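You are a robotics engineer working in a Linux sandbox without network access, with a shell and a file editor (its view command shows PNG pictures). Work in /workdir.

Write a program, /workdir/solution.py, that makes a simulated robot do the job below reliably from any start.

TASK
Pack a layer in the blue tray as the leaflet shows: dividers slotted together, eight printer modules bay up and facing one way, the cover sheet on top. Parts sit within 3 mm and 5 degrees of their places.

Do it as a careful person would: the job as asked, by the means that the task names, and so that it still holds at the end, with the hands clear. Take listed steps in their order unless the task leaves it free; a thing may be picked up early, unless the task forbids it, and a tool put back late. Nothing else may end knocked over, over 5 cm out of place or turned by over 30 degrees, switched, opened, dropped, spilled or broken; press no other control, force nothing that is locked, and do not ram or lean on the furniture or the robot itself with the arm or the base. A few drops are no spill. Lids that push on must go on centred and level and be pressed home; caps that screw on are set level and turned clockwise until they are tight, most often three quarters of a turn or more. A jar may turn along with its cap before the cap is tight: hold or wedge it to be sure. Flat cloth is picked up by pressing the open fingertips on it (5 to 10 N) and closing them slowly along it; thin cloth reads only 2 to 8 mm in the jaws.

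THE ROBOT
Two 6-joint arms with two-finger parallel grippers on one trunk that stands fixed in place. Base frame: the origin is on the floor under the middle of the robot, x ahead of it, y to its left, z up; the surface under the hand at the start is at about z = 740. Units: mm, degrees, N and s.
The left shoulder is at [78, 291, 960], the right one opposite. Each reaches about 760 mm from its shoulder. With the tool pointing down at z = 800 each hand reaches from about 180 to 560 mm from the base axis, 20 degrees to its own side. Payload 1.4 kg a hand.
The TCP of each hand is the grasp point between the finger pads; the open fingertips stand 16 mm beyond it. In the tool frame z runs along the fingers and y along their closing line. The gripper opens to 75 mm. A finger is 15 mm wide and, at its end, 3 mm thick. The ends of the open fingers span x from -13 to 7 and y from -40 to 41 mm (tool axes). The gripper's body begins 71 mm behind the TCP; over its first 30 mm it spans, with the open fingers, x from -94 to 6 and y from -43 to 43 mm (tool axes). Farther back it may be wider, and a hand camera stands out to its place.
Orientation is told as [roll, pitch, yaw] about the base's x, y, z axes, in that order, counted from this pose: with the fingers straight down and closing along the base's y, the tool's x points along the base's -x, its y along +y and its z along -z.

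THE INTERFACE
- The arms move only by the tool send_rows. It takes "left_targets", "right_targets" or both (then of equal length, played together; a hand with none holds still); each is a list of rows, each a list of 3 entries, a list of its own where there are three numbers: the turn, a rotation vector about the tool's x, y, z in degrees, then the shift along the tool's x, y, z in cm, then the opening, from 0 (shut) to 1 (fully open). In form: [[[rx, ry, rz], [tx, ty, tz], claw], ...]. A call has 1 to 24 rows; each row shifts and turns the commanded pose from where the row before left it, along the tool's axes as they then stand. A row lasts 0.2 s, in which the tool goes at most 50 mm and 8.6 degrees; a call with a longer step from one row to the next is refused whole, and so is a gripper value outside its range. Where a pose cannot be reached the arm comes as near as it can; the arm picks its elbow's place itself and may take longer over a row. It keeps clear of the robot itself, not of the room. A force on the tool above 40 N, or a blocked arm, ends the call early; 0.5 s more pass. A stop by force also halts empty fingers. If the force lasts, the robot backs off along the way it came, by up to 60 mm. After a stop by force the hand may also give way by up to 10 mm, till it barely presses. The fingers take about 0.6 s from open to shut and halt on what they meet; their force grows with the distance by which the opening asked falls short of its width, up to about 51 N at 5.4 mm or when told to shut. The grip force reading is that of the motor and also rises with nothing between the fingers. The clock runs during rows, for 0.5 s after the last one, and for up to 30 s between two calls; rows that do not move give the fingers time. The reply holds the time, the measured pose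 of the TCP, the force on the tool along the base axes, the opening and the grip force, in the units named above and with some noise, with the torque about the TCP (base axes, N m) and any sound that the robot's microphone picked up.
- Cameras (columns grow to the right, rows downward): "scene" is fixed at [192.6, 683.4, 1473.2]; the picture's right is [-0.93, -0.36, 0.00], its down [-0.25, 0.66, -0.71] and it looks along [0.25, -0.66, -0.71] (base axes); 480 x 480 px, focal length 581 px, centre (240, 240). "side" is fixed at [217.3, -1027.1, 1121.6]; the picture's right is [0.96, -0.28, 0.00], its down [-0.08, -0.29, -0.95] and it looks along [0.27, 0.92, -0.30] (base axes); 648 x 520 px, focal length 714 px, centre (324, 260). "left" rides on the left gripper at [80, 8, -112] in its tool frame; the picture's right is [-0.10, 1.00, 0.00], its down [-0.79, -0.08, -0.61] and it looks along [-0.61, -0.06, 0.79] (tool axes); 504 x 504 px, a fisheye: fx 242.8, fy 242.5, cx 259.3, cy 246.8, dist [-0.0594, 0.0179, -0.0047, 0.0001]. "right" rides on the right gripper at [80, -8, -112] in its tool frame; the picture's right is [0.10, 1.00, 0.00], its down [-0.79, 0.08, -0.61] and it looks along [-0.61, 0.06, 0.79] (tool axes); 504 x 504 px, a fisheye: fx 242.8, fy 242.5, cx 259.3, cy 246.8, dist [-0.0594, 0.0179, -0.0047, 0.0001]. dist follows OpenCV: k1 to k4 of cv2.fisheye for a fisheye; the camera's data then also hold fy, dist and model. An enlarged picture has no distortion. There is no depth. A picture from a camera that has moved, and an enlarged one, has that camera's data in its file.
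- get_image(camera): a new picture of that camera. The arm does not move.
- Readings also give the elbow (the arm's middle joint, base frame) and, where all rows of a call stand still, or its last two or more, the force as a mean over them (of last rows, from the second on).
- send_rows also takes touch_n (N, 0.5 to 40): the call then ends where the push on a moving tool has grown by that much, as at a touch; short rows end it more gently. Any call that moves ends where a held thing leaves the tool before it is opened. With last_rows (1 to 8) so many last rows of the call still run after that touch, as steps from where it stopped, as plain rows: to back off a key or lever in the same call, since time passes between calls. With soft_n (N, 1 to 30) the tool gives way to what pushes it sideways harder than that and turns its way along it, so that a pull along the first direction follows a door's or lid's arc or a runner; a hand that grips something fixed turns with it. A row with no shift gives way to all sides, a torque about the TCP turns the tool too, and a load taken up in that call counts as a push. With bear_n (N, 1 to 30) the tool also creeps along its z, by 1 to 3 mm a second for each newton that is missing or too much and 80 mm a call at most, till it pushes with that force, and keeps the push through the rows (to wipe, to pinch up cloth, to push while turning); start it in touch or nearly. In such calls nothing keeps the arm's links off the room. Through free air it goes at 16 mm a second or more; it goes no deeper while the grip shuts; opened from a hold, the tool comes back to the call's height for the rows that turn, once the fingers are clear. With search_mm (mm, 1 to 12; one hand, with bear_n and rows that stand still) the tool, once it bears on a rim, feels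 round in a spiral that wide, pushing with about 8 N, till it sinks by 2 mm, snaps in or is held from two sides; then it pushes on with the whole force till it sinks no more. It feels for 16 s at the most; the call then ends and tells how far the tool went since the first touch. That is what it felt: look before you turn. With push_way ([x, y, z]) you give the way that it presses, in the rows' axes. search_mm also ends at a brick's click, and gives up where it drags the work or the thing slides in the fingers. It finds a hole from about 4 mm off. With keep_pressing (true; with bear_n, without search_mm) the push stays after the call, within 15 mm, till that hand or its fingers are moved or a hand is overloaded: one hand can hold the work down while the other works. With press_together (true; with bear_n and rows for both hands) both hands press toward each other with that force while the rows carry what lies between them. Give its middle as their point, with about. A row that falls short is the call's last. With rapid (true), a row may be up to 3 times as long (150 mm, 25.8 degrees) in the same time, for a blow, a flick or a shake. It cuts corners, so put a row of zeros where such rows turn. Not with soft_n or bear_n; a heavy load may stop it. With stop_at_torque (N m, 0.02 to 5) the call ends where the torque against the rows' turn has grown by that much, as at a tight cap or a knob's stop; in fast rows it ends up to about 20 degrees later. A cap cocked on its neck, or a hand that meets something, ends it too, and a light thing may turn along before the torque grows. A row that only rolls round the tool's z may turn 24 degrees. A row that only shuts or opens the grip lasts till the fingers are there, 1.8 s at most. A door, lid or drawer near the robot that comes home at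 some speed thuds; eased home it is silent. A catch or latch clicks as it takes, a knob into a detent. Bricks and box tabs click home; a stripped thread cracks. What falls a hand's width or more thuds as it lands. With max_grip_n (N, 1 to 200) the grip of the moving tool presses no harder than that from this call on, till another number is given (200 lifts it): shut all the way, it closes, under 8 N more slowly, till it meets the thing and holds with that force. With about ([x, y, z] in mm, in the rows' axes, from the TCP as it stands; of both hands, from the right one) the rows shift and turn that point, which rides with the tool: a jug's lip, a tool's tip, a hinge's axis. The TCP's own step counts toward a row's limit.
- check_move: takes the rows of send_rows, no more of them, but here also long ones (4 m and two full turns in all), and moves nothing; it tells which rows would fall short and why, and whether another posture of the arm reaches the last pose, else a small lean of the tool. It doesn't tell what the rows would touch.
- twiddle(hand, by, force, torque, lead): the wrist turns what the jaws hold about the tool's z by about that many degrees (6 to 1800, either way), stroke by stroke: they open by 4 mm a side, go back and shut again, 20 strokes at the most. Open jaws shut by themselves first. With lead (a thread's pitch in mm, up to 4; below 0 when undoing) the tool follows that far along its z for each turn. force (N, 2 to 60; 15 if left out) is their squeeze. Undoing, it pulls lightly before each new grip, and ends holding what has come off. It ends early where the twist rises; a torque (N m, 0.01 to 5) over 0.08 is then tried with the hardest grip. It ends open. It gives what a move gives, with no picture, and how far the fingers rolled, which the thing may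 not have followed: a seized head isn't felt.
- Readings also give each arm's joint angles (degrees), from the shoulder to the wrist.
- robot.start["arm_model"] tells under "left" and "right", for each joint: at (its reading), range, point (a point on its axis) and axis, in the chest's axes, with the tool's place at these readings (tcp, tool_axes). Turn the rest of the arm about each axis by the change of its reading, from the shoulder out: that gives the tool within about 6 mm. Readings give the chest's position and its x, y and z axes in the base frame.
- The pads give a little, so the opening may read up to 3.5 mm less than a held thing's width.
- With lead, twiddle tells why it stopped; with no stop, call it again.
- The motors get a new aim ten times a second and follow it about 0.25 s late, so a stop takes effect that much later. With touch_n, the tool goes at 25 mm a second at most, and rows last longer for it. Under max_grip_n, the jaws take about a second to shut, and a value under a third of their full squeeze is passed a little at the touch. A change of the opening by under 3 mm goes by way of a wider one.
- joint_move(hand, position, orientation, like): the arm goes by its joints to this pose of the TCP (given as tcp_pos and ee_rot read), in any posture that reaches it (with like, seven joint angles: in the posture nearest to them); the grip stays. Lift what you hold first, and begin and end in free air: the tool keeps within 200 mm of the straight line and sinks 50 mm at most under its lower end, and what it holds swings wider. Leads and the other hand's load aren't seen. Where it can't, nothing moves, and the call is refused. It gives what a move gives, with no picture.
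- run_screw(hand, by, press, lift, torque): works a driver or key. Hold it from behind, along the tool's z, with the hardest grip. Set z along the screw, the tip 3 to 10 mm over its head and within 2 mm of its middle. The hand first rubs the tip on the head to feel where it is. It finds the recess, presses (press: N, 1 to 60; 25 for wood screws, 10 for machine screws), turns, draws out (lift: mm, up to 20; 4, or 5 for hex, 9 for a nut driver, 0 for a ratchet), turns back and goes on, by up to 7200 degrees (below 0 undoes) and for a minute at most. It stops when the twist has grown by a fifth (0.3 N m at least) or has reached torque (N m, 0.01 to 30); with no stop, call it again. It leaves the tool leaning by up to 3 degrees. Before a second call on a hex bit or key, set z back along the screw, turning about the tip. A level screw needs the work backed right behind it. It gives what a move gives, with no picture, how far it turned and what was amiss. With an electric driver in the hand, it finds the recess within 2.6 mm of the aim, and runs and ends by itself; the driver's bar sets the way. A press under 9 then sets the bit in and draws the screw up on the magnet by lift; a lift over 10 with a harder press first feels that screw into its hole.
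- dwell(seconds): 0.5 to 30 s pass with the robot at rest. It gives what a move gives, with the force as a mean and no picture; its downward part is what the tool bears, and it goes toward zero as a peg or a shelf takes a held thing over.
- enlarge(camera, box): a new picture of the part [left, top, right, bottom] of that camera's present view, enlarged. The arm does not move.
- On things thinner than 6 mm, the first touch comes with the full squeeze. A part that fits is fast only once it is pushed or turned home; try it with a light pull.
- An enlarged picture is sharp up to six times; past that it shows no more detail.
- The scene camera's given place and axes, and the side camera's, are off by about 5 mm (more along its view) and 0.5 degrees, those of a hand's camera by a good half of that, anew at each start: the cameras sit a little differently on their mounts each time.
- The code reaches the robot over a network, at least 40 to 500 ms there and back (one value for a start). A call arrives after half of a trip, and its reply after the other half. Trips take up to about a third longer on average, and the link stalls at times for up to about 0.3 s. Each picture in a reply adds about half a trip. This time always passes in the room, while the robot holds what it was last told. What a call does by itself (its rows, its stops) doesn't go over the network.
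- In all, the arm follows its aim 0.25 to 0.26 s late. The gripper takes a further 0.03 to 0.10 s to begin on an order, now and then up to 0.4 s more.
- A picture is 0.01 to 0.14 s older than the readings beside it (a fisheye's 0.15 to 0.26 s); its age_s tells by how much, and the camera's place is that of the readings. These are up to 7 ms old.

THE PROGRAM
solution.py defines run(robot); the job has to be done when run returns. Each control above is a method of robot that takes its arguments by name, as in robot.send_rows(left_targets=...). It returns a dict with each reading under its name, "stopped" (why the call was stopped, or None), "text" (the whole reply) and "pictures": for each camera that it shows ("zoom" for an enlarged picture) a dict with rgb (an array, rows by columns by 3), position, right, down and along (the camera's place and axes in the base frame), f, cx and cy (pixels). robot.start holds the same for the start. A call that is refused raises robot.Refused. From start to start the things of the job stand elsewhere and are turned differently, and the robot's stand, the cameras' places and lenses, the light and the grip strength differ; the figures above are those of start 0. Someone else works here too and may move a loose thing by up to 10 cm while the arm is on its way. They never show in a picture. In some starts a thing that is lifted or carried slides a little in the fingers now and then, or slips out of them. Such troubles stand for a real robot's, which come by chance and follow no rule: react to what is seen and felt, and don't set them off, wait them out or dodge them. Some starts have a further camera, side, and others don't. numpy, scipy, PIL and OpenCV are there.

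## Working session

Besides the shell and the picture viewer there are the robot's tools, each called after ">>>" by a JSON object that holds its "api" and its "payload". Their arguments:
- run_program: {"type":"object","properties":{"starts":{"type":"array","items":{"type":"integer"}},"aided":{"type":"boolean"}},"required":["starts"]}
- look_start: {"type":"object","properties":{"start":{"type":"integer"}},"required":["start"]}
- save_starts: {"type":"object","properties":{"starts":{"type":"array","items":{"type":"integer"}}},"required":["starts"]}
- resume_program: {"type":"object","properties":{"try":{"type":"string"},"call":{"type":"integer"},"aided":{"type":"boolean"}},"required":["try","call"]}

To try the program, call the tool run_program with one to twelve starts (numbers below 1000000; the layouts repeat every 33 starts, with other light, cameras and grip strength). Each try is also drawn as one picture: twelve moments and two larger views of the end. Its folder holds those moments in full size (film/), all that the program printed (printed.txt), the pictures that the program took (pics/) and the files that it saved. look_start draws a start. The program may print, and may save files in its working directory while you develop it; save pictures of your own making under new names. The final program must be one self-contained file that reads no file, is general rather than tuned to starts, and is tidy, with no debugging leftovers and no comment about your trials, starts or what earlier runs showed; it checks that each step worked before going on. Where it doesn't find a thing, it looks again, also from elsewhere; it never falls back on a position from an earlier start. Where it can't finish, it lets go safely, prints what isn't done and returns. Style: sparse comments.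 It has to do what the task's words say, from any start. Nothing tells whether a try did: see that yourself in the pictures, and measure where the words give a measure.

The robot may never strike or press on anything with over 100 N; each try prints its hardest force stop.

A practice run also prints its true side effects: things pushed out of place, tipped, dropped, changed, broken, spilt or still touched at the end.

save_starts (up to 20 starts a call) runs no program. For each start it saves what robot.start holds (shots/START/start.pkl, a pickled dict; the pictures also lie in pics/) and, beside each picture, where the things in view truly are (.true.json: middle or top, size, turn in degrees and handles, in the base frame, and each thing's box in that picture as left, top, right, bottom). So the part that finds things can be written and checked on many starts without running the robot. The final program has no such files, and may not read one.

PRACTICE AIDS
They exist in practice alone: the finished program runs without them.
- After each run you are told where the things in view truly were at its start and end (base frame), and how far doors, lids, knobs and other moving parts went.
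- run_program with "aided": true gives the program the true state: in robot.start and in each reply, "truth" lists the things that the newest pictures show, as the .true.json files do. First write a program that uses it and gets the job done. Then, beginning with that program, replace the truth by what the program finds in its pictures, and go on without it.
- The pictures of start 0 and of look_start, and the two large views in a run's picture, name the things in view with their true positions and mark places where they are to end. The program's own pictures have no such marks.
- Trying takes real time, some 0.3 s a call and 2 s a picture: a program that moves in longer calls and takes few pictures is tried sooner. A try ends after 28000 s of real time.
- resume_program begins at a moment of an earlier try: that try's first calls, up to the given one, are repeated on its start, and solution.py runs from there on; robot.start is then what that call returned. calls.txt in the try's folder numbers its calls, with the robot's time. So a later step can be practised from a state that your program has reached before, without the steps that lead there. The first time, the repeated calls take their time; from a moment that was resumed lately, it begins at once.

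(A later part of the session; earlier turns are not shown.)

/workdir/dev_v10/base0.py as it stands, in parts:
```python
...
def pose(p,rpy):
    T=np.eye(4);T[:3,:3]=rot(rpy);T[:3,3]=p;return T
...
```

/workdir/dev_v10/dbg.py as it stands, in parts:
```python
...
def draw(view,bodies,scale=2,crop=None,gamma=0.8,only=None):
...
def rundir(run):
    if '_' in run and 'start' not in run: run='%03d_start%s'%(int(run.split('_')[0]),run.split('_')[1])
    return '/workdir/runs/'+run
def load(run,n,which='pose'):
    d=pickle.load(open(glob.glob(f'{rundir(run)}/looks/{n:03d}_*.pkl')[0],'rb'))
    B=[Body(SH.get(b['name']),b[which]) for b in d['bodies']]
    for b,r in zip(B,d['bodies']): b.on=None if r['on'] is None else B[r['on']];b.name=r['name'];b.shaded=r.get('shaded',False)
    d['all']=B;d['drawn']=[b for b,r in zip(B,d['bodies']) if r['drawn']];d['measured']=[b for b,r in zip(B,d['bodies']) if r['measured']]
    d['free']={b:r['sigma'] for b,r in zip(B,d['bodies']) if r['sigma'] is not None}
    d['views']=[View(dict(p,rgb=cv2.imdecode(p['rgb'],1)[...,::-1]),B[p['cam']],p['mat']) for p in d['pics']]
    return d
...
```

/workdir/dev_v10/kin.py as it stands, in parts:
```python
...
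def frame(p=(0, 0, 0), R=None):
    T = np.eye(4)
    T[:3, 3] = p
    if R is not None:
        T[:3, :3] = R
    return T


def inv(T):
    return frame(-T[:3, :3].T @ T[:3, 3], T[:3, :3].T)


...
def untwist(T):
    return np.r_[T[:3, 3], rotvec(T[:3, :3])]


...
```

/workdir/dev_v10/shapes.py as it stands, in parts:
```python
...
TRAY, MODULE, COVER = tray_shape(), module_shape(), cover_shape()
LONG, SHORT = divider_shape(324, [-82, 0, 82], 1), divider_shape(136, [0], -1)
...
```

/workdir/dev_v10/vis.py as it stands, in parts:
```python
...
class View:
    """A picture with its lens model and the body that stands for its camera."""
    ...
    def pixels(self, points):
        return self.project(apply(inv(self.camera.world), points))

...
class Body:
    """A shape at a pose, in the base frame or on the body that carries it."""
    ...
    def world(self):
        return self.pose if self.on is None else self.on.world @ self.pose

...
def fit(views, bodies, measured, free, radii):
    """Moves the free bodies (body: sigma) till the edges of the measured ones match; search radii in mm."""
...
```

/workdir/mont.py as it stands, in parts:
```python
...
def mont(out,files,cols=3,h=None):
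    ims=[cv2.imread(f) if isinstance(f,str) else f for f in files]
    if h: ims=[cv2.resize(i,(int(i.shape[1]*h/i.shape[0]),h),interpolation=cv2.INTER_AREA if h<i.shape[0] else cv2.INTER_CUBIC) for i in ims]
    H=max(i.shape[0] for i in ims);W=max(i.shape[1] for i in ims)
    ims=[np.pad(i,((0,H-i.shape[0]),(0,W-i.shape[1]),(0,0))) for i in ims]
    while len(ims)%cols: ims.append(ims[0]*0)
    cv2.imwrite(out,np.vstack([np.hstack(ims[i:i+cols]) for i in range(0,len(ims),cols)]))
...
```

```bash
cd /workdir; cat dev/vis.py dev/find.py dev/dbg.py
```

```text
from kin import *  # dev
from log import *  # dev

BLUE, DARK, TAN, WHITE, MIXED, LIT = range(1, 7)
MAT = np.array([61.0, 120.0, 133.0])


class View:
    """A picture with its lens model and the body that stands for its camera."""

    def __init__(self, pic, camera, mat=None):
        self.pic = pic  # dev
        self.camera = camera
        self.rgb = np.asarray(pic["rgb"], np.float32)
        self.f = np.array([pic["f"], pic.get("fy", pic["f"])], float)
        self.c = np.array([pic["cx"], pic["cy"]], float) - 0.5
        self.k = np.asarray(pic["dist"], float) if "dist" in pic else None
        self.size = np.array(self.rgb.shape[1::-1])
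        self.soft = cv2.GaussianBlur(self.rgb, (0, 0), 0.7)
        pixels = self.soft[::4, ::4].reshape(-1, 3)
        r, g, b = pixels.T
        on_mat = (g > 1.6 * r) & (g > 50) & (b < 1.3 * g)
        self.mat = np.median(pixels[on_mat], 0) if mat is None and on_mat.sum() > 150 else mat
        if self.mat is None:
            self.mat = MAT

    def _bend(self, t):
        return t * (1 + t ** 2 * (self.k[0] + t ** 2 * (self.k[1] + t ** 2 * (self.k[2] + t ** 2 * self.k[3]))))

    def project(self, X):
        if self.k is None:
            return self.c + self.f * X[..., :2] / np.maximum(X[..., 2:], 1e-3)
        r = np.maximum(np.hypot(X[..., 0], X[..., 1]), 1e-9)
        t = np.minimum(np.arctan2(r, X[..., 2]), 1.6)
        return self.c + self.f * X[..., :2] * (self._bend(t) / r)[..., None]

    def pixels(self, points):
        return self.project(apply(inv(self.camera.world), points))

    def rays(self, uv):
        p = (np.asarray(uv, float) - self.c) / self.f
        r = np.maximum(np.hypot(p[..., 0], p[..., 1]), 1e-9)
        t = np.arctan(r)
        if self.k is not None:
            t = r.copy()
            for _ in range(6):
                t = np.minimum(t + r - self._bend(t), 1.6)
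        return np.concatenate([p * (np.sin(t) / r)[..., None], np.cos(t)[..., None]], -1)

    def inside(self, uv, pad=2.0):
        ok = np.all((uv > pad) & (uv < self.size - 1 - pad), -1)
        if self.k is not None:
            ok &= np.hypot(uv[..., 0] - self.c[0], uv[..., 1] - self.c[1]) < 250 - pad
        return ok

    def sample(self, uv, image=None):
        image = self.soft if image is None else image
        m = uv.astype(np.float32)
        return cv2.remap(image, m[..., 0], m[..., 1], cv2.INTER_LINEAR, borderMode=cv2.BORDER_REPLICATE)


class Shape:
    """A union of convex parts, with points along their edges; masks tell which of these show in light and in shade."""

    def __init__(self, parts, spacing):
        hulls, points = [], []
        for vertices, material in parts:
            hull = ConvexHull(vertices)
            hulls.append(np.unique(hull.equations.round(5) + 0.0, axis=0))
            for i, (tri, near) in enumerate(zip(hull.simplices, hull.neighbors)):
                for k in range(3):
                    n1, n2 = hull.equations[i, :3], hull.equations[near[k], :3]
                    a, b = hull.points[np.delete(tri, k)]
                    length = np.linalg.norm(b - a)
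                    if near[k] < i or n1 @ n2 > 0.99999 or length < 0.45 * spacing:
                        continue
                    count = max(5 if material == WHITE else 1, round(length / spacing))
                    for s in (np.arange(count) + 0.5) / count:
                        points.append(np.r_[a + s * (b - a), (b - a) / length, n1, n2, material])
        self.planes = np.tile([0, 0, 0, -1.0], (len(hulls), max(map(len, hulls)), 1))
        for i, h in enumerate(hulls):
            self.planes[i, :len(h)] = h
        self.materials = np.array([m for _, m in parts])
        self.parts = [v for v, _ in parts]
        self.bounds = box(*zip(np.vstack(self.parts).min(0), np.vstack(self.parts).max(0)))
        self.radius = np.linalg.norm(self.bounds[-1] - self.bounds[0]) / 2
        self.middles = np.array([(v.min(0) + v.max(0)) / 2 for v, _ in parts])
        self.radii = np.array([np.linalg.norm(v - m, axis=1).max() for (v, _), m in zip(parts, self.middles)])
        e = np.array(points)
        e = e[self.distance(e[:, :3]) > -0.05]
        self.point, self.tangent, self.n1, self.n2, self.material = e[:, :3], e[:, 3:6], e[:, 6:9], e[:, 9:12], e[:, 12]
        self.in_light = self.in_shade = np.ones(len(e), bool)
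        self.rim = ~self.in_light

    def distance(self, X):
        """A lower bound of the distance to the shape; negative inside."""
        return (np.einsum("pfk,nk->npf", self.planes[..., :3], X) + self.planes[..., 3]).max(2).min(1)

    def cast(self, origin, dirs):
        """Range and material of the first hit along each unit ray."""
        depth, material = np.full(len(dirs), np.inf), np.zeros(len(dirs), int)
        to = self.middles - origin
        ray, part = np.nonzero((to ** 2).sum(1) - (dirs @ to.T) ** 2 < self.radii ** 2)
        if len(ray):
            slope = np.einsum("nfk,nk->nf", self.planes[part, :, :3], dirs[ray]) + 1e-12
            t = -(self.planes[..., :3] @ origin + self.planes[..., 3])[part] / slope
            enter = np.where(slope < 0, t, 0).max(1)
            hit = np.nonzero(enter < np.where(slope > 0, t, np.inf).min(1))[0]
            hit = hit[np.argsort(-enter[hit])]
            depth[ray[hit]], material[ray[hit]] = enter[hit], self.materials[part[hit]]
        return depth, material


class Body:
    """A shape at a pose, in the base frame or on the body that carries it."""

    def __init__(self, shape, pose, on=None):
        self.shape, self.pose, self.on = shape, pose.copy(), on
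        self.seen, self.shares, self.shaded = 0, np.zeros(3), False
        self.cov = np.eye(6) * 1e6

    @property
    def world(self):
        return self.pose if self.on is None else self.on.world @ self.pose

    @property
    def corners(self):
        return apply(self.world, self.shape.bounds)

    @property
    def score(self):
        """The share of its edges that matched, in the worse of its two level directions."""
        return float(self.shares[:2].min())

    def lineage(self):
        return [self] + ([] if self.on is None else self.on.lineage())

    def put_on(self, carrier):
        self.pose = self.world if carrier is None else inv(carrier.world) @ self.world
        self.on = carrier


def cast_all(placed, dirs):
    depth, material = np.full(len(dirs), np.inf), np.zeros(len(dirs), int)
    for shape, T in placed:
        middle = apply(T, shape.bounds.mean(0))
        i = np.nonzero(middle @ middle - np.maximum(dirs @ middle, 0) ** 2 < shape.radius ** 2)[0]
        if len(i):
            d, m = shape.cast(-T[:3, :3].T @ T[:3, 3], dirs[i] @ T[:3, :3])
            nearer = d < depth[i]
            depth[i[nearer]], material[i[nearer]] = d[nearer], m[nearer]
    return depth, material


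def outline(view, body, placed, limit=450):
    """Edge points of a body that show between two materials, or as a lit rim."""
    shape, T = body.shape, inv(view.camera.world) @ body.world
    look = shape.point - inv(T)[:3, 3]
    faces = -np.array([(look * n).sum(1) for n in (shape.n1, shape.n2)]) / np.linalg.norm(look, axis=1)
    (f1, f2), rim = faces > 0, shape.rim & (faces.min(0) > 0.12)
    X = apply(T, shape.point)
    uv = view.project(X)
    shows = ((f1 ^ f2) | (f1 & (shape.material == WHITE)) | rim) & (shape.in_shade if body.shaded else shape.in_light)
    i = np.nonzero(shows & view.inside(uv, 5) & (X[:, 2] > 5))[0]
    X, uv, rim = X[i], uv[i], rim[i]
    along = view.project(X + 0.1 * shape.tangent[i] @ T[:3, :3].T) - uv
    speed = np.linalg.norm(along, axis=1) + 1e-9
    normal = along[:, ::-1] * [1, -1] / speed[:, None]
    reach = np.linalg.norm(X, axis=1)
    steps = np.array([-2.2, -0.5, 0.0, 0.5, 2.2])
    depth, material = cast_all(placed, view.rays(uv[:, None] + steps[:, None] * normal[:, None]).reshape(-1, 3))
    depth, material = depth.reshape(-1, 5), material.reshape(-1, 5)
    a, b = material[:, 1], material[:, 3]
    ok = ((a != b) ^ rim) & (a == material[:, 0]) & (b == material[:, 4]) & (np.maximum(a, b) != MIXED)
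    ok &= (depth[:, 2] > reach - 1.0) & (speed > 0.02 * view.f[0] / reach)
    ok &= (a == shape.material[i]) | (b == shape.material[i])
    keep = np.nonzero(ok)[0]
    if len(keep) > limit:
        keep = keep[np.linspace(0, len(keep) - 1, limit).astype(int)]
    upward = ((view.project(X + T[:3, 2]) - uv) * normal).sum(1) > 0
    normal = normal * np.where(np.where(rim, upward, b > a), 1, -1)[:, None]
    return shape.point[i[keep]], uv[keep], normal[keep], np.where(rim, LIT, np.maximum(a, b))[keep], reach[keep]


def match_edges(view, uv, normal, kind, radius):
    """Offset along each normal of the best edge into the leading material, whether there is one, and its weight."""
    step = 0.5 if radius.max() < 8 else 1.0
    inward = round(2 / step)
    half = int(min(radius.max(), 60) / step) + 1
    offsets = np.arange(-half - 1, half + inward + 1) * step
    at = uv[:, None] + offsets[None, :, None] * normal[:, None]
    side = (normal[:, ::-1] * [1, -1])[:, None]
    rgb = sum(view.sample(at + s * side) for s in (-1.5, 0, 1.5)) * (MAT / view.mat / 3) + 1
    r, g, b, low, high = rgb[..., 0], rgb[..., 1], rgb[..., 2], rgb.min(2), rgb.max(2)
    which = [kind[:, None] == k for k in (WHITE, TAN, DARK, LIT)]
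    level = np.select(which, [low, r - b, 0.9 * low - 1.6 * high, g], 2.5 * (b - 1.11 * g))
    belongs = np.select(which[:3], [ramp(low / high, 0.6, 0.75), ramp(r / b, 0.85, 1.1), ramp(low - high, -60, -35)],
                        ramp(b / g, 1.15, 1.22))
    rise = np.gradient(level, step, axis=1) * view.inside(at, 1)
    size = 2 * half + 1
    left, mid, right = rise[:, :size], rise[:, 1:size + 1], rise[:, 2:size + 2]
    offsets = offsets[1:size + 1]
    far = np.abs(offsets) / radius[:, None]
    merit = np.minimum(mid, 30) * belongs[:, 1 + inward:]
    merit = np.where((mid >= left) & (mid > right) & (merit > 3) & (far <= 1), merit * (1 - 0.6 * far), 0)
    n, j = np.arange(len(uv)), merit.argmax(1)
    curve = np.minimum(left[n, j] - 2 * mid[n, j] + right[n, j], -1e-6)
    shift = offsets[j] + step * np.clip(0.5 * (left[n, j] - right[n, j]) / curve, -1, 1)
    return shift, merit[n, j] > 0, np.clip(mid[n, j] / 12, 0, 1)


def pixel_jacobian(view, T, points, normal):
    """Pixels of a body's points, and their change along the normals per twist of the body."""
    X = apply(T, points)
    uv = view.project(X)
    grad = np.stack([((view.project(X + 0.01 * e) - uv) * normal).sum(1) * 100 for e in np.eye(3)], 1) @ T[:3, :3]
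    return uv, np.c_[grad, np.radians(np.cross(points, grad))]


def fit(views, bodies, measured, free, radii):
    """Moves the free bodies (body: sigma) till the edges of the measured ones match; search radii in mm."""
    slot = {b: slice(6 * i, 6 * i + 6) for i, b in enumerate(free)}
    start = {b: b.pose.copy() for b in free}
    prior = np.concatenate([1 / np.maximum(sigma, 1e-4) ** 2 for sigma in free.values()])
    for radius in radii:
        found = []
        for view in views:
            to_camera = inv(view.camera.world)
            placed = [(b.shape, to_camera @ b.world) for b in bodies]
            for b in measured:
                points, uv, normal, kind, reach = outline(view, b, placed)
                if len(points):
                    span = np.maximum(radius * view.f[0] / reach, 2.0)
                    shift, ok, weight = match_edges(view, uv, normal, kind, span)
                    found.append((b, view, points, uv + shift[:, None] * normal, normal, weight * ok, span, reach))
        for step in range(3):
            H = np.diag(prior)
            g = -prior * np.concatenate([untwist(inv(start[b]) @ b.pose) for b in free])
            tally = {b: np.zeros((2, 3)) for b in measured}
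            for b, view, points, edge, normal, weight, span, reach in found:
                uv, own = pixel_jacobian(view, inv(view.camera.world) @ b.world, points, normal)
                J = np.zeros((len(points), len(prior)))
                for sign, line in ((1, b.lineage()), (-1, view.camera.lineage())):
                    for carrier in line:
                        if carrier in free:
                            J[:, slot[carrier]] += sign * own @ adjoint(inv(b.world) @ carrier.world)
                e = ((edge - uv) * normal).sum(1)
                w = weight / (np.maximum(0.45, span / (3 + 2 * step)) ** 2 + e ** 2) / 6
                H += (J.T * w) @ J
                g += J.T @ (w * e)
                owner = b.on if b.on in measured and b not in free else b
                across = (own[:, :3] @ (inv(b.world) @ owner.world)[:3, :3]) ** 2
                across /= across.sum(1, keepdims=True)
                close = (weight > 0) & (np.abs(e) < np.maximum(1.0, 0.6 * view.f[0] / reach))
                tally[owner] += [across[close].sum(0), across.sum(0)]
            delta = np.linalg.solve(H, g)
            for b in free:
                b.pose = b.pose @ twist(delta[slot[b]])
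    cov = np.linalg.inv(H)
    for b in free:
        b.cov = cov[slot[b], slot[b]]
    for b, (matched, seen) in tally.items():
        b.seen, b.shares = round(seen.sum()), (matched + 1) / (seen + 2)
from arm import *  # dev


def overhead(view, riders, centre, reach, z, cell):
    """Colour classes on a level grid at height z, and the base position of the grid's first cell."""
    steps = np.arange(-reach, reach + 1e-6, cell)
    X = np.stack(np.broadcast_arrays(centre[0] + steps[None], centre[1] + steps[:, None], z), -1)
    uv = view.pixels(X)
    hidden = np.zeros(view.rgb.shape[:2], np.uint8)
    for body in riders:
        for part in body.shape.parts:
            spots = np.concatenate([(part[:, None] * s + part[None] * (1 - s)).reshape(-1, 3) for s in (0.25, 0.5)])
            spots = np.clip(view.pixels(apply(body.world, spots)), -3000, 3000)
            cv2.fillConvexPoly(hidden, cv2.convexHull(spots.astype(np.int32)), 1)
    valid = view.inside(uv) & (view.sample(uv, cv2.dilate(hidden, np.ones((7, 7), np.uint8))) == 0)
    rgb = view.sample(uv, view.rgb) * (MAT / view.mat) + 1
    r, g, b = cv2.GaussianBlur(rgb, (0, 0), 0.6).transpose(2, 0, 1)
    blue = ramp(b / g, 1.18, 1.26) * ramp(b / r, 1.35, 1.5) * ramp(b, 40, 70)
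    tan = ramp(r / b, 1.1, 1.35) * ramp(r, 45, 75) * ramp(b / g, 0.35, 0.5)
    mat = ramp(g / r, 1.25, 1.5) * ramp(g, 30, 55) * (1 - blue)
    dark = (1 - mat) * (1 - blue) * (1 - tan) * ramp(-g, -150, -95)
    size = 2 * round(6 / cell) + 1
    ridge = cv2.morphologyEx(rgb.min(2).astype(np.float32), cv2.MORPH_TOPHAT, np.ones((size, size), np.uint8))
    white = ramp(ridge, 15, 80) * (1 - tan)
    maps = dict(blue=blue, tan=tan, mat=mat, dark=dark, white=white, seen=valid)
    return {k: (m * valid).astype(np.float32) for k, m in maps.items()}, X[0, 0]


def band(x, y, near, far):
    return [(-x, x, y + near, y + far), (-x, x, -y - far, -y - near), (x + near, x + far, -y, y), (-x - far, -x - near, -y, y)]


# How things look from above: height of the origin under the top, grid cell, step and period of yaw,
# and (colour, weight, rectangles) terms.
PATTERNS = {
    TRAY: (22, 3.0, 3, 180, [("blue", 1, [(-165, 165, -71, 71)]), ("mat", -1, [(-165, 165, -71, 71)]),
                             ("blue", -0.7, band(165, 71, 3, 30)), ("mat", 0.3, band(165, 71, 3, 30))]),
    COVER: (1.5, 3.0, 3, 180, [("tan", 1.2, [(-170, 170, -76, 76)]), ("tan", -0.8, band(170, 76, 3, 22)),
                               ("tan", -0.4, [(-33, -15, -9, 9), (15, 33, -9, 9)])]),
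    RACK: (13, 2.0, 3, 180, [("dark", 1, [(-60, 60, -56, 56)]), ("dark", -0.8, band(60, 56, 3, 16)),
                             ("tan", 0.5, [(-60, 60, y - 5, y + 5) for y in (-45, -15, 15, 45)])]),
    MODULE: (14, 1.5, 7.5, 360, [("white", 0.8, [(-28, 28, 20.5, 25.5)]), ("white", -0.5, [(-28, 28, -24, 9)]),
                                 ("dark", 0.6, [(-32, 32, -28, 11)]), ("dark", -0.3, band(36, 30, 2, 12))]),
}


def locate(view, riders, shape, top, centre, reach, count=1, apart=40.0):
    """The likeliest level poses of a shape near a place, as (merit, pose), for a given height of its top."""
    drop, cell, step, period, terms = PATTERNS[shape]
    half = math.ceil(max(math.hypot(max(-r[0], r[1]), max(-r[2], r[3])) for _, _, rects in terms for r in rects) / cell)
    maps, corner = overhead(view, riders, centre, cell * (half + round(reach / cell)), top, cell)
    gy, gx = np.mgrid[-half:half + 1, -half:half + 1] * cell
    best = angle = None
    for yaw in np.arange(0, period, step):
        c, s = math.cos(math.radians(yaw)), math.sin(math.radians(yaw))
        x, y = c * gx + s * gy, c * gy - s * gx
        kernels = {}
        for colour, weight, rects in terms:
            mask = sum((x >= r[0]) & (x <= r[1]) & (y >= r[2]) & (y <= r[3]) for r in rects)
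            kernels[colour] = kernels.get(colour, 0) + weight * mask / mask.sum()
        merit = sum(cv2.matchTemplate(maps[k], v.astype(np.float32), cv2.TM_CCORR) for k, v in kernels.items())
        if best is None:
            best, angle = merit, np.zeros_like(merit)
        angle[merit > best] = yaw
        best = np.maximum(best, merit)
    found = []
    for _ in range(count):
        j, i = np.unravel_index(best.argmax(), best.shape)
        found.append((float(best[j, i]), frame(corner + [(i + half) * cell, (j + half) * cell, -drop], rz(angle[j, i]))))
        cv2.circle(best, (int(i), int(j)), round(apart / cell), -1.0, -1)
    return found
import sys;sys.path.insert(0,'/workdir/dev');sys.path.insert(0,'/workdir')
import pickle,time,glob,json
from vis import *
from mont import mont
np.set_printoptions(precision=2,suppress=True,linewidth=170)
import shapes as _sh
SH={v:next(o for o in list(vars(_sh).values())+list(_sh.FINGERS.values()) if id(o)==k) for k,v in _sh.NAMES.items()}
def draw(view,bodies,scale=2,crop=None,gamma=0.8,only=None):
    im=cv2.resize((255*(view.rgb[...,::-1]/255)**gamma).astype(np.uint8),None,fx=scale,fy=scale,interpolation=cv2.INTER_CUBIC)
    placed=[(b.shape,inv(view.camera.world)@b.world) for b in bodies]
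    for b,(s,T) in zip(bodies,placed):
        if only is not None and b not in only: continue
        p,uv,n,k,reach=outline(view,b,placed,2000)
        if not len(p): continue
        sh,ok,w=match_edges(view,uv,n,k,np.maximum(1.2*view.f[0]/reach,2))
        good=ok&(np.abs(sh)<np.maximum(1,.6*view.f[0]/reach))
        for u,g in zip(uv,good):
            cv2.circle(im,tuple(((u+.5)*scale*16-8).round().astype(int)),16,(0,255,0) if g else (0,0,255),-1,cv2.LINE_AA,4)
    if crop is not None:
        c=[int(max(0,x)*scale) for x in crop];im=im[c[1]:c[3],c[0]:c[2]]
    return im
def rundir(run):
    if '_' in run and 'start' not in run: run='%03d_start%s'%(int(run.split('_')[0]),run.split('_')[1])
    return '/workdir/runs/'+run
def load(run,n,which='pose'):
    d=pickle.load(open(glob.glob(f'{rundir(run)}/looks/{n:03d}_*.pkl')[0],'rb'))
    B=[Body(SH.get(b['name']),b[which]) for b in d['bodies']]
    for b,r in zip(B,d['bodies']): b.on=None if r['on'] is None else B[r['on']];b.name=r['name'];b.shaded=r.get('shaded',False)
    d['all']=B;d['drawn']=[b for b,r in zip(B,d['bodies']) if r['drawn']];d['measured']=[b for b,r in zip(B,d['bodies']) if r['measured']]
    d['free']={b:r['sigma'] for b,r in zip(B,d['bodies']) if r['sigma'] is not None}
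    d['views']=[View(dict(p,rgb=cv2.imdecode(p['rgb'],1)[...,::-1]),B[p['cam']],p['mat']) for p in d['pics']]
    return d
def refit(d,radii=None): fit(d['views'],d['drawn'],d['measured'],d['free'],radii or d['radii'])
def show(run,ns,cols=3,h=504,out='m.png',scale=2,crop=None,bare=False,which='pose',again=False,view=None,every=False):
    ims=[]
    for n in ns:
        d=load(run,n,'before' if again else which)
        if again: refit(d);print(n,[(b.name,b.shares) for b in d['measured']])
        for i,v in enumerate(d['views']):
            if view is not None and i!=view: continue
            im=draw(v,[] if bare else d['drawn'],scale,crop,only=None if every else d['measured'])
            cv2.putText(im,'%d %s'%(n,d['tag']),(8,34),0,1.1,(0,255,255),2);ims.append(im)
    mont(out,ims,cols,h)
if __name__=='__main__':
    a=[x for x in sys.argv[2:] if x.isdigit()];o=dict(x.split('=') for x in sys.argv[2:] if '=' in x)
    show(sys.argv[1],[int(x) for x in a],**{k:eval(v) for k,v in o.items()})
```

```bash
cd /workdir; cat > dev/x34.py <<'E'
"""does laying the cover move the modules; measure against truth"""
import glob,pickle,re,numpy as np
np.set_printoptions(precision=2,suppress=True,linewidth=170)
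def rz(a):a=np.radians(a);return np.array([[np.cos(a),-np.sin(a)],[np.sin(a),np.cos(a)]])
cells=np.array([(x,y) for y in(35,-35) for x in(123,41,-41,-123)]);R=[];M=[];TT=[]
for d in sorted(glob.glob('runs/03[2345]_start*')):
    L=sorted(glob.glob(d+'/looks/*.pkl'),key=lambda p:int(p.split('/')[-1].split('_')[0]));txt=open(d+'/log.txt').read() if L else ''
    if 'watch_cover' not in ' '.join(L[-2:]):continue
    k=max(i for i,p in enumerate(L) if 'sight_seated' in p)
    a,b=[pickle.load(open(p,'rb'))['truth'] for p in(L[k],L[-1])]
    def get(T,n):return np.array([t['centre'][:2]+[t['yaw']] for t in T if n in t['name']])
    A,B=get(a,'printer'),get(b,'printer');tr,tb=get(a,'layer tray'),get(b,'layer tray')
    if not len(B) or not len(tr) or not len(tb):continue
    mv=[(p-A[np.linalg.norm(A[:,:2]-p[:2],axis=1).argmin()]) for p in B]
    print(d[5:],'tray',tb[0]-tr[0],[m.tolist() for m in mv if m.any() and abs(m).max()<20])
    m={int(i):np.array(v.split(),float) for i,v in re.findall(r'packed (\d) \[(.*?)\]',txt)}
    if len(m)<8 or len(A)<8:continue
    me=np.array([m[i][:2]-[0,.4] for i in range(8)]);tr=tr[0];y0=tr[2]%180-180
    X=(A[:,:2]-tr[:2])@rz(y0);te=np.array([X[np.linalg.norm(X-c,axis=1).argmin()]-c for c in cells])
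    r=te-me;J=np.radians(np.c_[-cells[:,1],cells[:,0]]);t=np.clip((J*r).sum()/(J*J).sum(),-.5,.5);R.append(r-t*J);M.append(me);TT.append(te-t*J)
R,M,TT=map(np.array,(R,M,TT));print(len(R));print('resid mean',R.mean(0).T);print('resid sd',R.std(0).T);print('within',(R-R.mean(1,keepdims=True)).reshape(-1,2).std(0),'between',R.mean(1).std(0))
print('measured sd',M.reshape(-1,2).std(0),np.percentile(np.linalg.norm(M,axis=2),[50,75,90,95,99,100]));print('truth sd',TT.reshape(-1,2).std(0),np.percentile(np.linalg.norm(TT,axis=2),[50,75,90,95,99,100]))
E
python dev/x34.py
```

```text
035_start330 tray [0. 0. 0.] [[-1.0, 0.0, 1.0]]
035_start332 tray [0. 0. 0.] []
035_start334 tray [0. 0. 0.] []
035_start336 tray [0. 0. 0.] [[-1.0, 0.0, 0.0]]
035_start338 tray [0. 0. 0.] []
035_start340 tray [0. 0. 0.] []
035_start346 tray [0. 0. 0.] [[-1.0, 0.0, -2.0]]
035_start349 tray [0. 0. 0.] []
035_start354 tray [0. 0. 0.] []
9
resid mean [[ 0.1   0.04  0.29 -0.07  0.27 -0.    0.09 -0.16]
 [ 0.44  0.31  0.37  0.35  0.61  0.43  0.31  0.59]]
resid sd [[0.49 0.36 0.38 0.4  0.56 0.56 0.44 0.4 ]
 [0.28 0.36 0.37 0.31 0.4  0.33 0.33 0.46]]
within [0.36 0.27] between [0.31 0.26]
measured sd [0.69 0.79] [0.9  1.32 1.57 1.91 2.29 2.42]
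truth sd [0.85 0.84] [1.06 1.44 1.83 1.94 2.12 2.19]
```

```bash
cd /workdir; cat > dev/x35.py <<'E'
"""x35.py RUN [starts]: measures the packed modules in the last pictures before the cover"""
from dbg import *
from shapes import *
import os
run=sys.argv[1];cells=[frame([x,y-.4,20]) for y in(35,-35) for x in(123,41,-41,-123)]
SEATS = [frame([0, 0, 15])] + [frame([x, 0, 15], rz(90)) for x in (0, 82, -82)]
def pic(p):
    j=json.load(open(p[:-4]+'.json'));j['rgb']=cv2.imread(p)[...,::-1];return j
for line in open(f'/workdir/dev/end{run}.txt'):
    s,rest=line.split(':')
    if sys.argv[2:] and s not in sys.argv[2:]:continue
    V=np.array([[float(x) for x in p.split()] for p in rest.split(',')])
    P=sorted(glob.glob(f'/workdir/runs/{run}_start{s}/pics/*.png'),key=lambda p:int(os.path.basename(p).split('_')[0]))
    pairs=[(a,b) for a,b in zip(P,P[1:]) if 'zoom' in b and 'zoom' not in a];out={};ims=[]
    for a,b in pairs[::-1][:26]:
        ja,jb=pic(a),pic(b);cam=Body(None,frame(ja['position'],Rotation.from_matrix(np.array([ja['right'],ja['down'],ja['along']]).T).as_matrix()))
        va=View(ja,cam);vb=View(jb,cam,va.mat)
        tray=Body(TRAY,frame([*V[0,:2],740],rz(V[0,2]%180-180)))
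        if cam.pose[2,3]>1050 or np.linalg.norm(cam.pose[:2,3]-V[0,:2])>260:continue
        mods=[Body(MODULE,c,tray) for c in cells];D=[Body(SHORT if i else LONG,S,tray) for i,S in enumerate(SEATS)];B=[tray]+mods+D
        fit([va],B,[tray]+D,{tray:np.array([20,20,15,5,5,5.])},(20,14,9,5,3,1.8,1.2))
        if tray.score<.5:continue
        i=int(np.argmin([np.linalg.norm(vb.pixels(m.world[:3,3])-vb.size/2) for m in mods]))
        if i in out:continue
        for m in mods:m.shaded=True
        fit([va,vb],B,[tray,mods[i]]+D,{tray:np.array([3,3,3,1,1,1.]),mods[i]:np.array([3,3,.3,.5,.5,4])},(5,3,1.8,1.2))
        if mods[i].score>.7: out[i]=untwist(inv(cells[i])@mods[i].pose);ims.append(draw(vb,B,1,only=[tray,mods[i]]+D))
        if len(out)==8:break
    print(s,' '.join('%.1f'%np.linalg.norm(out[i][:2]) if i in out else ' - ' for i in range(8)),'| yaw %.1f'%max([0]+[abs(o[5]) for o in out.values()]),flush=True)
    if sys.argv[2:]:mont('m.png',ims,4,330)
E
OMP_NUM_THREADS=1 python dev/x35.py 036; OMP_NUM_THREADS=1 python dev/x35.py 036 401
```

```text
417 1.6 0.5 0.6 0.7 0.3 1.1 0.4 1.2 | yaw 0.7
427 0.6 1.0 0.2 1.1 0.6 0.6 1.6 1.4 | yaw 0.6
431 1.8 0.6 0.8 2.5 0.7 1.6 2.2 0.4 | yaw 1.1
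409 0.5 0.9 1.7 0.5 0.4 1.2 1.2 1.0 | yaw 1.7
400 1.2 0.1 0.6 0.9 0.9 1.5 1.8 0.8 | yaw 1.4
401 0.8 1.5 0.4 1.2 1.4 1.4 0.9 2.0 | yaw 0.9
402 0.3 0.2 0.5 1.3 2.1 0.9 1.0 2.1 | yaw 1.3
403 1.9 1.1 0.2 0.9 1.7 1.8 0.9 0.4 | yaw 1.1
404 0.5 1.7 1.6 0.2 1.7 1.1 1.1 1.3 | yaw 1.6
405 0.1 1.8 1.7 1.3 1.1 0.5 0.6 0.6 | yaw 1.2
406 1.2 1.1 0.7 2.0 0.9 1.0 0.7 1.3 | yaw 0.8
407 1.1 1.0 0.3 1.5 1.1 1.2 0.2 1.4 | yaw 0.4
401 0.8 1.5 0.4 1.2 1.4 1.4 0.9 2.0 | yaw 0.9
```

View /workdir/m.png

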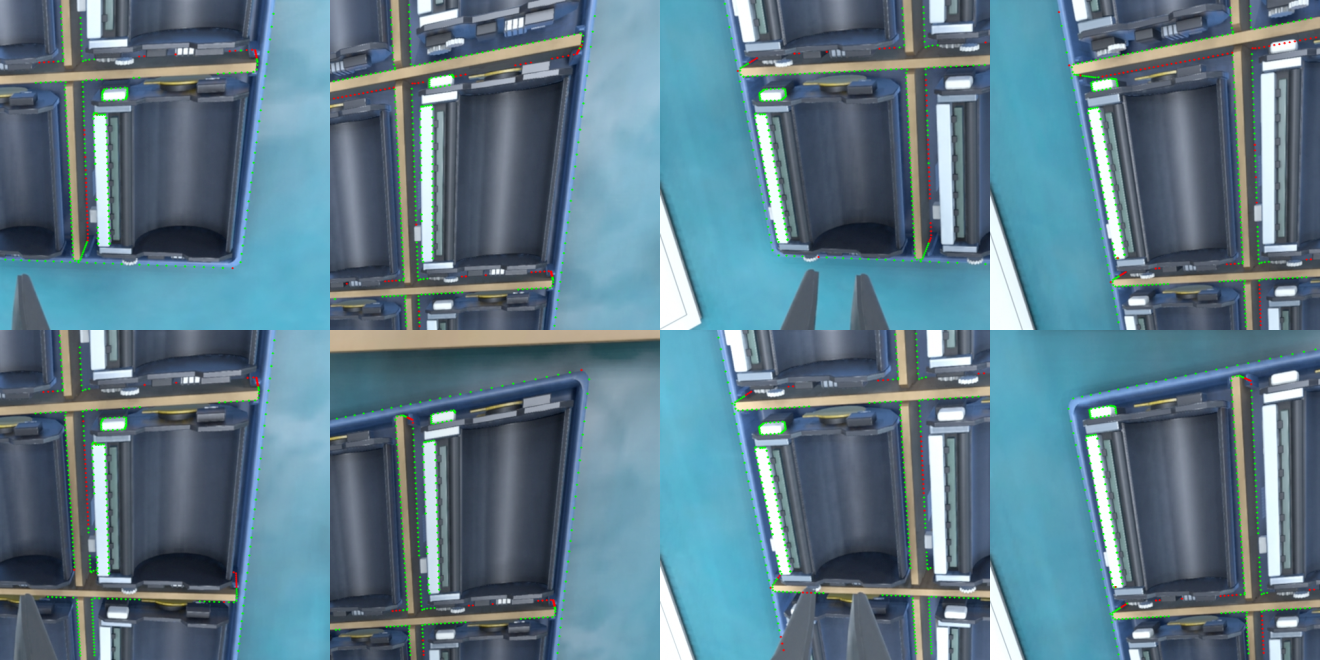

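```bash
cd /workdir; for s in 400 427 401; do echo == $s; grep -B9 -A2 joint_move runs/036_start$s/calls.txt | tail -n +5 | awk '{printf "%s:%s:%s ", $1,$2,$4} END {print ""}'; done; ls runs/036_start400/pics | grep png | tr '\n' ' ' | cut -c1-6000 | tail -c 2600; cat runs/036_start400/pics/$(ls runs/036_start400/pics | grep left.json | tail -1)
```

```text
== 400
--:: 459:664.8:send_rows 460:667.5:send_rows 461:668.1:enlarge 462:671.5:send_rows 463:672.1:get_image 464:672.4:enlarge 465:672.6:enlarge 466:675.0:send_rows 467:676.8:send_rows 468:677.6:joint_move 469:679.3:send_rows 470:680.9:send_rows 471:681.5:enlarge 472:684.6:send_rows 473:686.2:send_rows 474:687.0:joint_move 475:689.5:send_rows 476:690.3:send_rows 477:691.1:joint_move 478:693.8:send_rows 479:697.4:send_rows 
== 427
--:: 152:199.3:send_rows 153:203.7:send_rows 154:206.0:send_rows 155:206.6:get_image 156:208.0:send_rows 157:210.0:send_rows 158:210.5:get_image 159:212.7:send_rows 160:213.6:send_rows 161:214.4:joint_move 162:215.4:send_rows 163:217.4:send_rows 
== 401
--:: 671:1035.2:send_rows 672:1035.9:enlarge 673:1038.0:send_rows 674:1039.9:send_rows 675:1041.0:send_rows 676:1042.9:send_rows 677:1043.6:enlarge 678:1046.0:send_rows 679:1048.6:send_rows 680:1049.5:joint_move 681:1051.0:send_rows 682:1052.1:send_rows 
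105_right.png 106_zoom.png 109_right.png 110_zoom.png 112_right.png 113_zoom.png 115_right.png 117_zoom.png 119_right.png 120_zoom.png 130_right.png 133_right.png 140_right.png 143_left.png 144_zoom.png 145_right.png 146_zoom.png 148_right.png 149_zoom.png 151_right.png 152_zoom.png 155_right.png 156_zoom.png 158_right.png 159_zoom.png 161_right.png 162_zoom.png 172_right.png 175_right.png 182_right.png 184_left.png 185_zoom.png 186_right.png 187_zoom.png 189_right.png 190_zoom.png 193_right.png 194_zoom.png 196_right.png 197_zoom.png 199_right.png 200_zoom.png 210_right.png 213_right.png 220_right.png 222_left.png 223_zoom.png 224_right.png 225_zoom.png 229_right.png 230_zoom.png 233_right.png 234_zoom.png 236_right.png 237_zoom.png 239_right.png 240_zoom.png 242_right.png 243_zoom.png 252_zoom.png 257_zoom.png 261_right.png 262_zoom.png 265_right.png 266_zoom.png 271_right.png 272_zoom.png 277_right.png 278_zoom.png 280_right.png 281_right.png 282_zoom.png 286_right.png 291_zoom.png 294_right.png 295_zoom.png 298_right.png 299_zoom.png 305_right.png 306_zoom.png 309_zoom.png 315_zoom.png 319_left.png 320_zoom.png 326_left.png 327_zoom.png 331_left.png 332_zoom.png 337_left.png 338_zoom.png 341_zoom.png 348_zoom.png 351_left.png 352_zoom.png 358_left.png 359_zoom.png 364_left.png 365_zoom.png 370_left.png 371_zoom.png 374_zoom.png 384_zoom.png 387_left.png 388_zoom.png 391_left.png 392_zoom.png 395_left.png 396_zoom.png 401_left.png 402_zoom.png 406_zoom.png 411_zoom.png 414_zoom.png 425_zoom.png 430_zoom.png 433_right.png 434_zoom.png 437_right.png 438_zoom.png 443_right.png 444_zoom.png 449_right.png 450_zoom.png 453_zoom.png 458_zoom.png 462_left.png 463_zoom.png 468_left.png 469_zoom.png 474_left.png 475_zoom.png 478_zoom.png 484_zoom.png 488_left.png 489_zoom.png 493_left.png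 494_zoom.png 496_left.png 497_zoom.png 502_left.png 503_zoom.png 506_right.png 507_right.png 508_zoom.png 512_zoom.png 514_left.png 515_zoom.png 516_zoom.png 522_zoom.png 531_zoom.png 537_zoom.png 541_zoom.png 551_zoom.png 557_zoom.png 560_left.png 561_zoom.png 564_left.png 565_zoom.png 567_left.png 568_zoom.png 572_left.png 573_zoom.png 578_left.png 579_zoom.png 581_right.png 582_right.png 583_zoom.png 584_right.png 585_zoom.png 586_right.png 588_zoom.png 589_right.png 590_zoom.png 593_right.png 594_right.png 595_zoom.png 596_right.png 597_zoom.png 598_right.png 599_zoom.png 600_right.png 601_zoom.png 605_right.png 607_right.png 612_right.png 616_left.png 617_zoom.png 620_right.png 621_zoom.png 623_right.png 624_zoom.png 629_right.png 630_zoom.png 635_right.png 636_zoom.png 
{"position": [177.4, 198.5, 1090.9], "right": [0.7538, 0.6565, 0.0278], "down": [0.2482, -0.3237, 0.913], "along": [0.6084, -0.6814, -0.407], "f": 242.8, "cx": 259.3, "cy": 246.8, "fy": 242.5, "dist": [-0.0594, 0.0179, -0.0047, 0.0001], "model": "fisheye", "age_s": 0.239}
```

```bash
cd /workdir; cat > dev/pc.py <<'E'
"""pc.py RUN_START n n n: the program's pictures by number"""
from dbg import *
ims=[]
for a in sys.argv[1:]:
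    if '_' in a: d=rundir(a);continue
    p=glob.glob(f'{d}/pics/{int(a):03d}_*.png')[0];im=cv2.imread(p);j=json.load(open(p[:-4]+'.json'));print(a,j['position'],j['along'])
    cv2.putText(im,p.split('/')[-1][:-4],(8,30),0,.9,(0,255,255),2);ims.append(im)
mont('m.png',ims,4,380)
E
ls runs/036_start427/pics | grep png | tr '\n' ' ' | grep -o "1[5-9][0-9]_[a-z]*" | tr '\n' ' '; ls runs/036_start400/film; python dev/pc.py 36_400 512 514 515 516 522 531 537 541
```

```text
151_right 152_zoom 154_right 155_zoom 157_right 159_zoom 161_right 162_zoom 164_right 165_zoom 167_right 168_zoom 171_right 172_zoom 181_right 184_right 193_right 196_right 00_0s.png
01_41s.png
02_80s.png
03_112s.png
04_155s.png
05_218s.png
06_271s.png
07_370s.png
08_510s.png
09_632s.png
10_742s.png
11_855s.png
512 [133.5, 394.7, 913.7] [0.7238, -0.1212, -0.6793]
514 [129.6, 316.7, 1087.3] [0.4833, 0.0638, -0.8731]
515 [129.6, 316.7, 1087.3] [0.4833, 0.0638, -0.8731]
516 [129.6, 316.7, 1087.4] [0.4834, 0.0638, -0.8731]
522 [143.6, 388.8, 924.2] [0.6413, -0.0902, -0.762]
531 [243.7, 192.0, 883.7] [0.0536, 0.9154, -0.399]
537 [246.1, 195.7, 858.1] [0.0456, 0.9196, -0.3902]
541 [356.6, 213.0, 884.6] [-0.488, -0.7847, -0.3821]
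```

View /workdir/m.png

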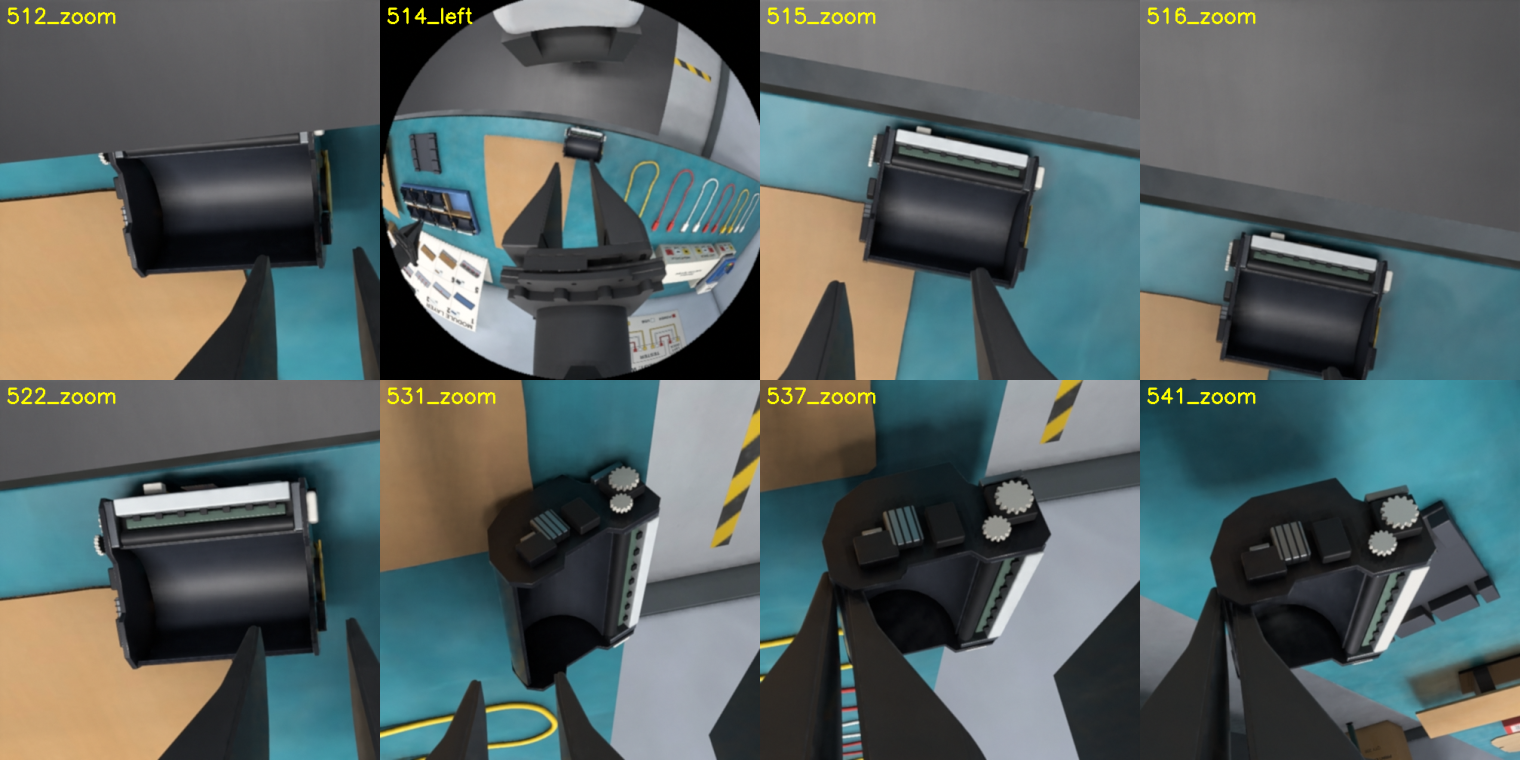

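```bash
cd /workdir; grep -l check_move dev/*.py dev_old/* runs/*/solution.py 2>/dev/null | head; python dev/pc.py 36_427 181 184 193 196
```

```text
dev/x3.py
dev_old/x3.py
runs/004_start0/solution.py
runs/012_start0/solution.py
runs/012_start8/solution.py
runs/013_start3/solution.py
runs/016_start8/solution.py
runs/017_start8/solution.py
181 [265.2, -380.7, 940.3] [0.0161, 0.6497, -0.7601]
184 [261.4, -379.2, 897.9] [0.0085, 0.6521, -0.758]
193 [262.1, -379.7, 938.3] [0.0164, 0.6548, -0.7556]
196 [261.1, -379.0, 897.2] [0.0119, 0.654, -0.7564]
```

View /workdir/m.png

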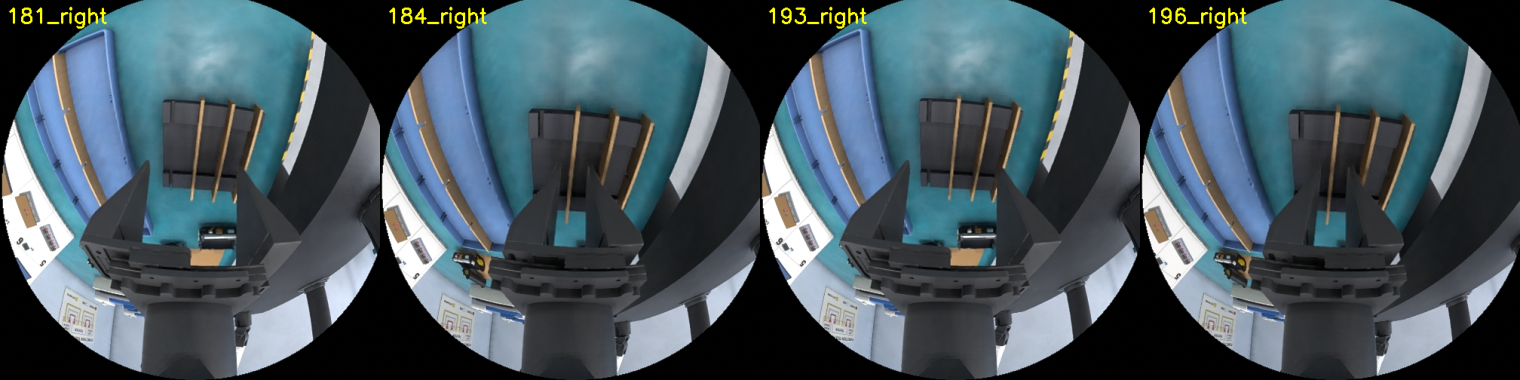

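```bash
cd /workdir; cat dev/x3.py; grep -n -B12 -A14 check_move runs/017_start8/solution.py | tail -60; head -c 1500 runs/017_start8/printed.txt; ls runs/017_start8 runs/016_start8
```

```text
from strips import *  # dev
def run(robot):
    import re
    robot=Spy(robot);S=Dividers(robot);a=S.right
    for b in S.arms: b.sync()
    S.left.park(False);R=[]
    for y,yaw in ((-180,90),(-73,90),(-73,45),(-73,0),(40,90),(40,130),(40,30),(-200,-45)):
        a.travel(pointing([330,y,830],yaw,0))
        for tilt,away in [(t,l) for t in (0,25) for l in (8,15,25,35,50)]:
            P=[frame([x,y,757],ry(away))@pinch([0,0,0],yaw,tilt) for x in [290]+list(range(250,139,-5))]
            last=fk('right',a.aim);rows=[]
            for T in P:
                d=untwist(inv(last)@T);rows.append([d[3:].tolist(),(d[:3]/10).tolist(),.3]);last=T
            t=robot.check_move(right_targets=rows)['text'];m=re.search(r'row (\d+)',t) if 'short' in t else None
            k=int(m.group(1))-1 if m else None
            R.append((y,yaw,tilt,away,.3,P,k,t))
            note(y,yaw,tilt,away,'x',k is not None and round(apply(P[k],[0,0,16])[0]),'body' in t)
    pickle.dump(R,open('probe.pkl','wb'))
1246-def run(robot):
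1247-    import re
1248-    robot=Spy(robot);S=Dividers(robot);a=S.right
1249-    for b in S.arms: b.sync()
1250-    S.left.park(False);R=[]
1251-    for y,yaw in ((-180,90),(-73,90),(-73,45),(-73,0),(40,90),(40,130),(40,30),(-200,-45)):
1252-        a.travel(pointing([330,y,830],yaw,0))
1253-        for tilt,away in [(t,l) for t in (0,25) for l in (8,15,25,35,50)]:
1254-            P=[frame([x,y,757],ry(away))@pinch([0,0,0],yaw,tilt) for x in [290]+list(range(250,139,-5))]
1255-            last=fk('right',a.aim);rows=[]
1256-            for T in P:
1257-                d=untwist(inv(last)@T);rows.append([d[3:].tolist(),(d[:3]/10).tolist(),.3]);last=T
1258:            t=robot.check_move(right_targets=rows)['text'];m=re.search(r'row (\d+)',t) if 'short' in t else None
1259-            k=int(m.group(1))-1 if m else None
1260-            R.append((y,yaw,tilt,away,.3,P,k,t))
1261-            note(y,yaw,tilt,away,'x',k is not None and round(apply(P[k],[0,0,16])[0]),'body' in t)
1262-    pickle.dump(R,open('probe.pkl','wb'))
runs/016_start8:
calls.txt
film.png
log.txt
moves.pkl
printed.txt
probe.pkl
solution.py

runs/017_start8:
calls.txt
film.png
log.txt
moves.pkl
printed.txt
probe.pkl
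solution.py
```

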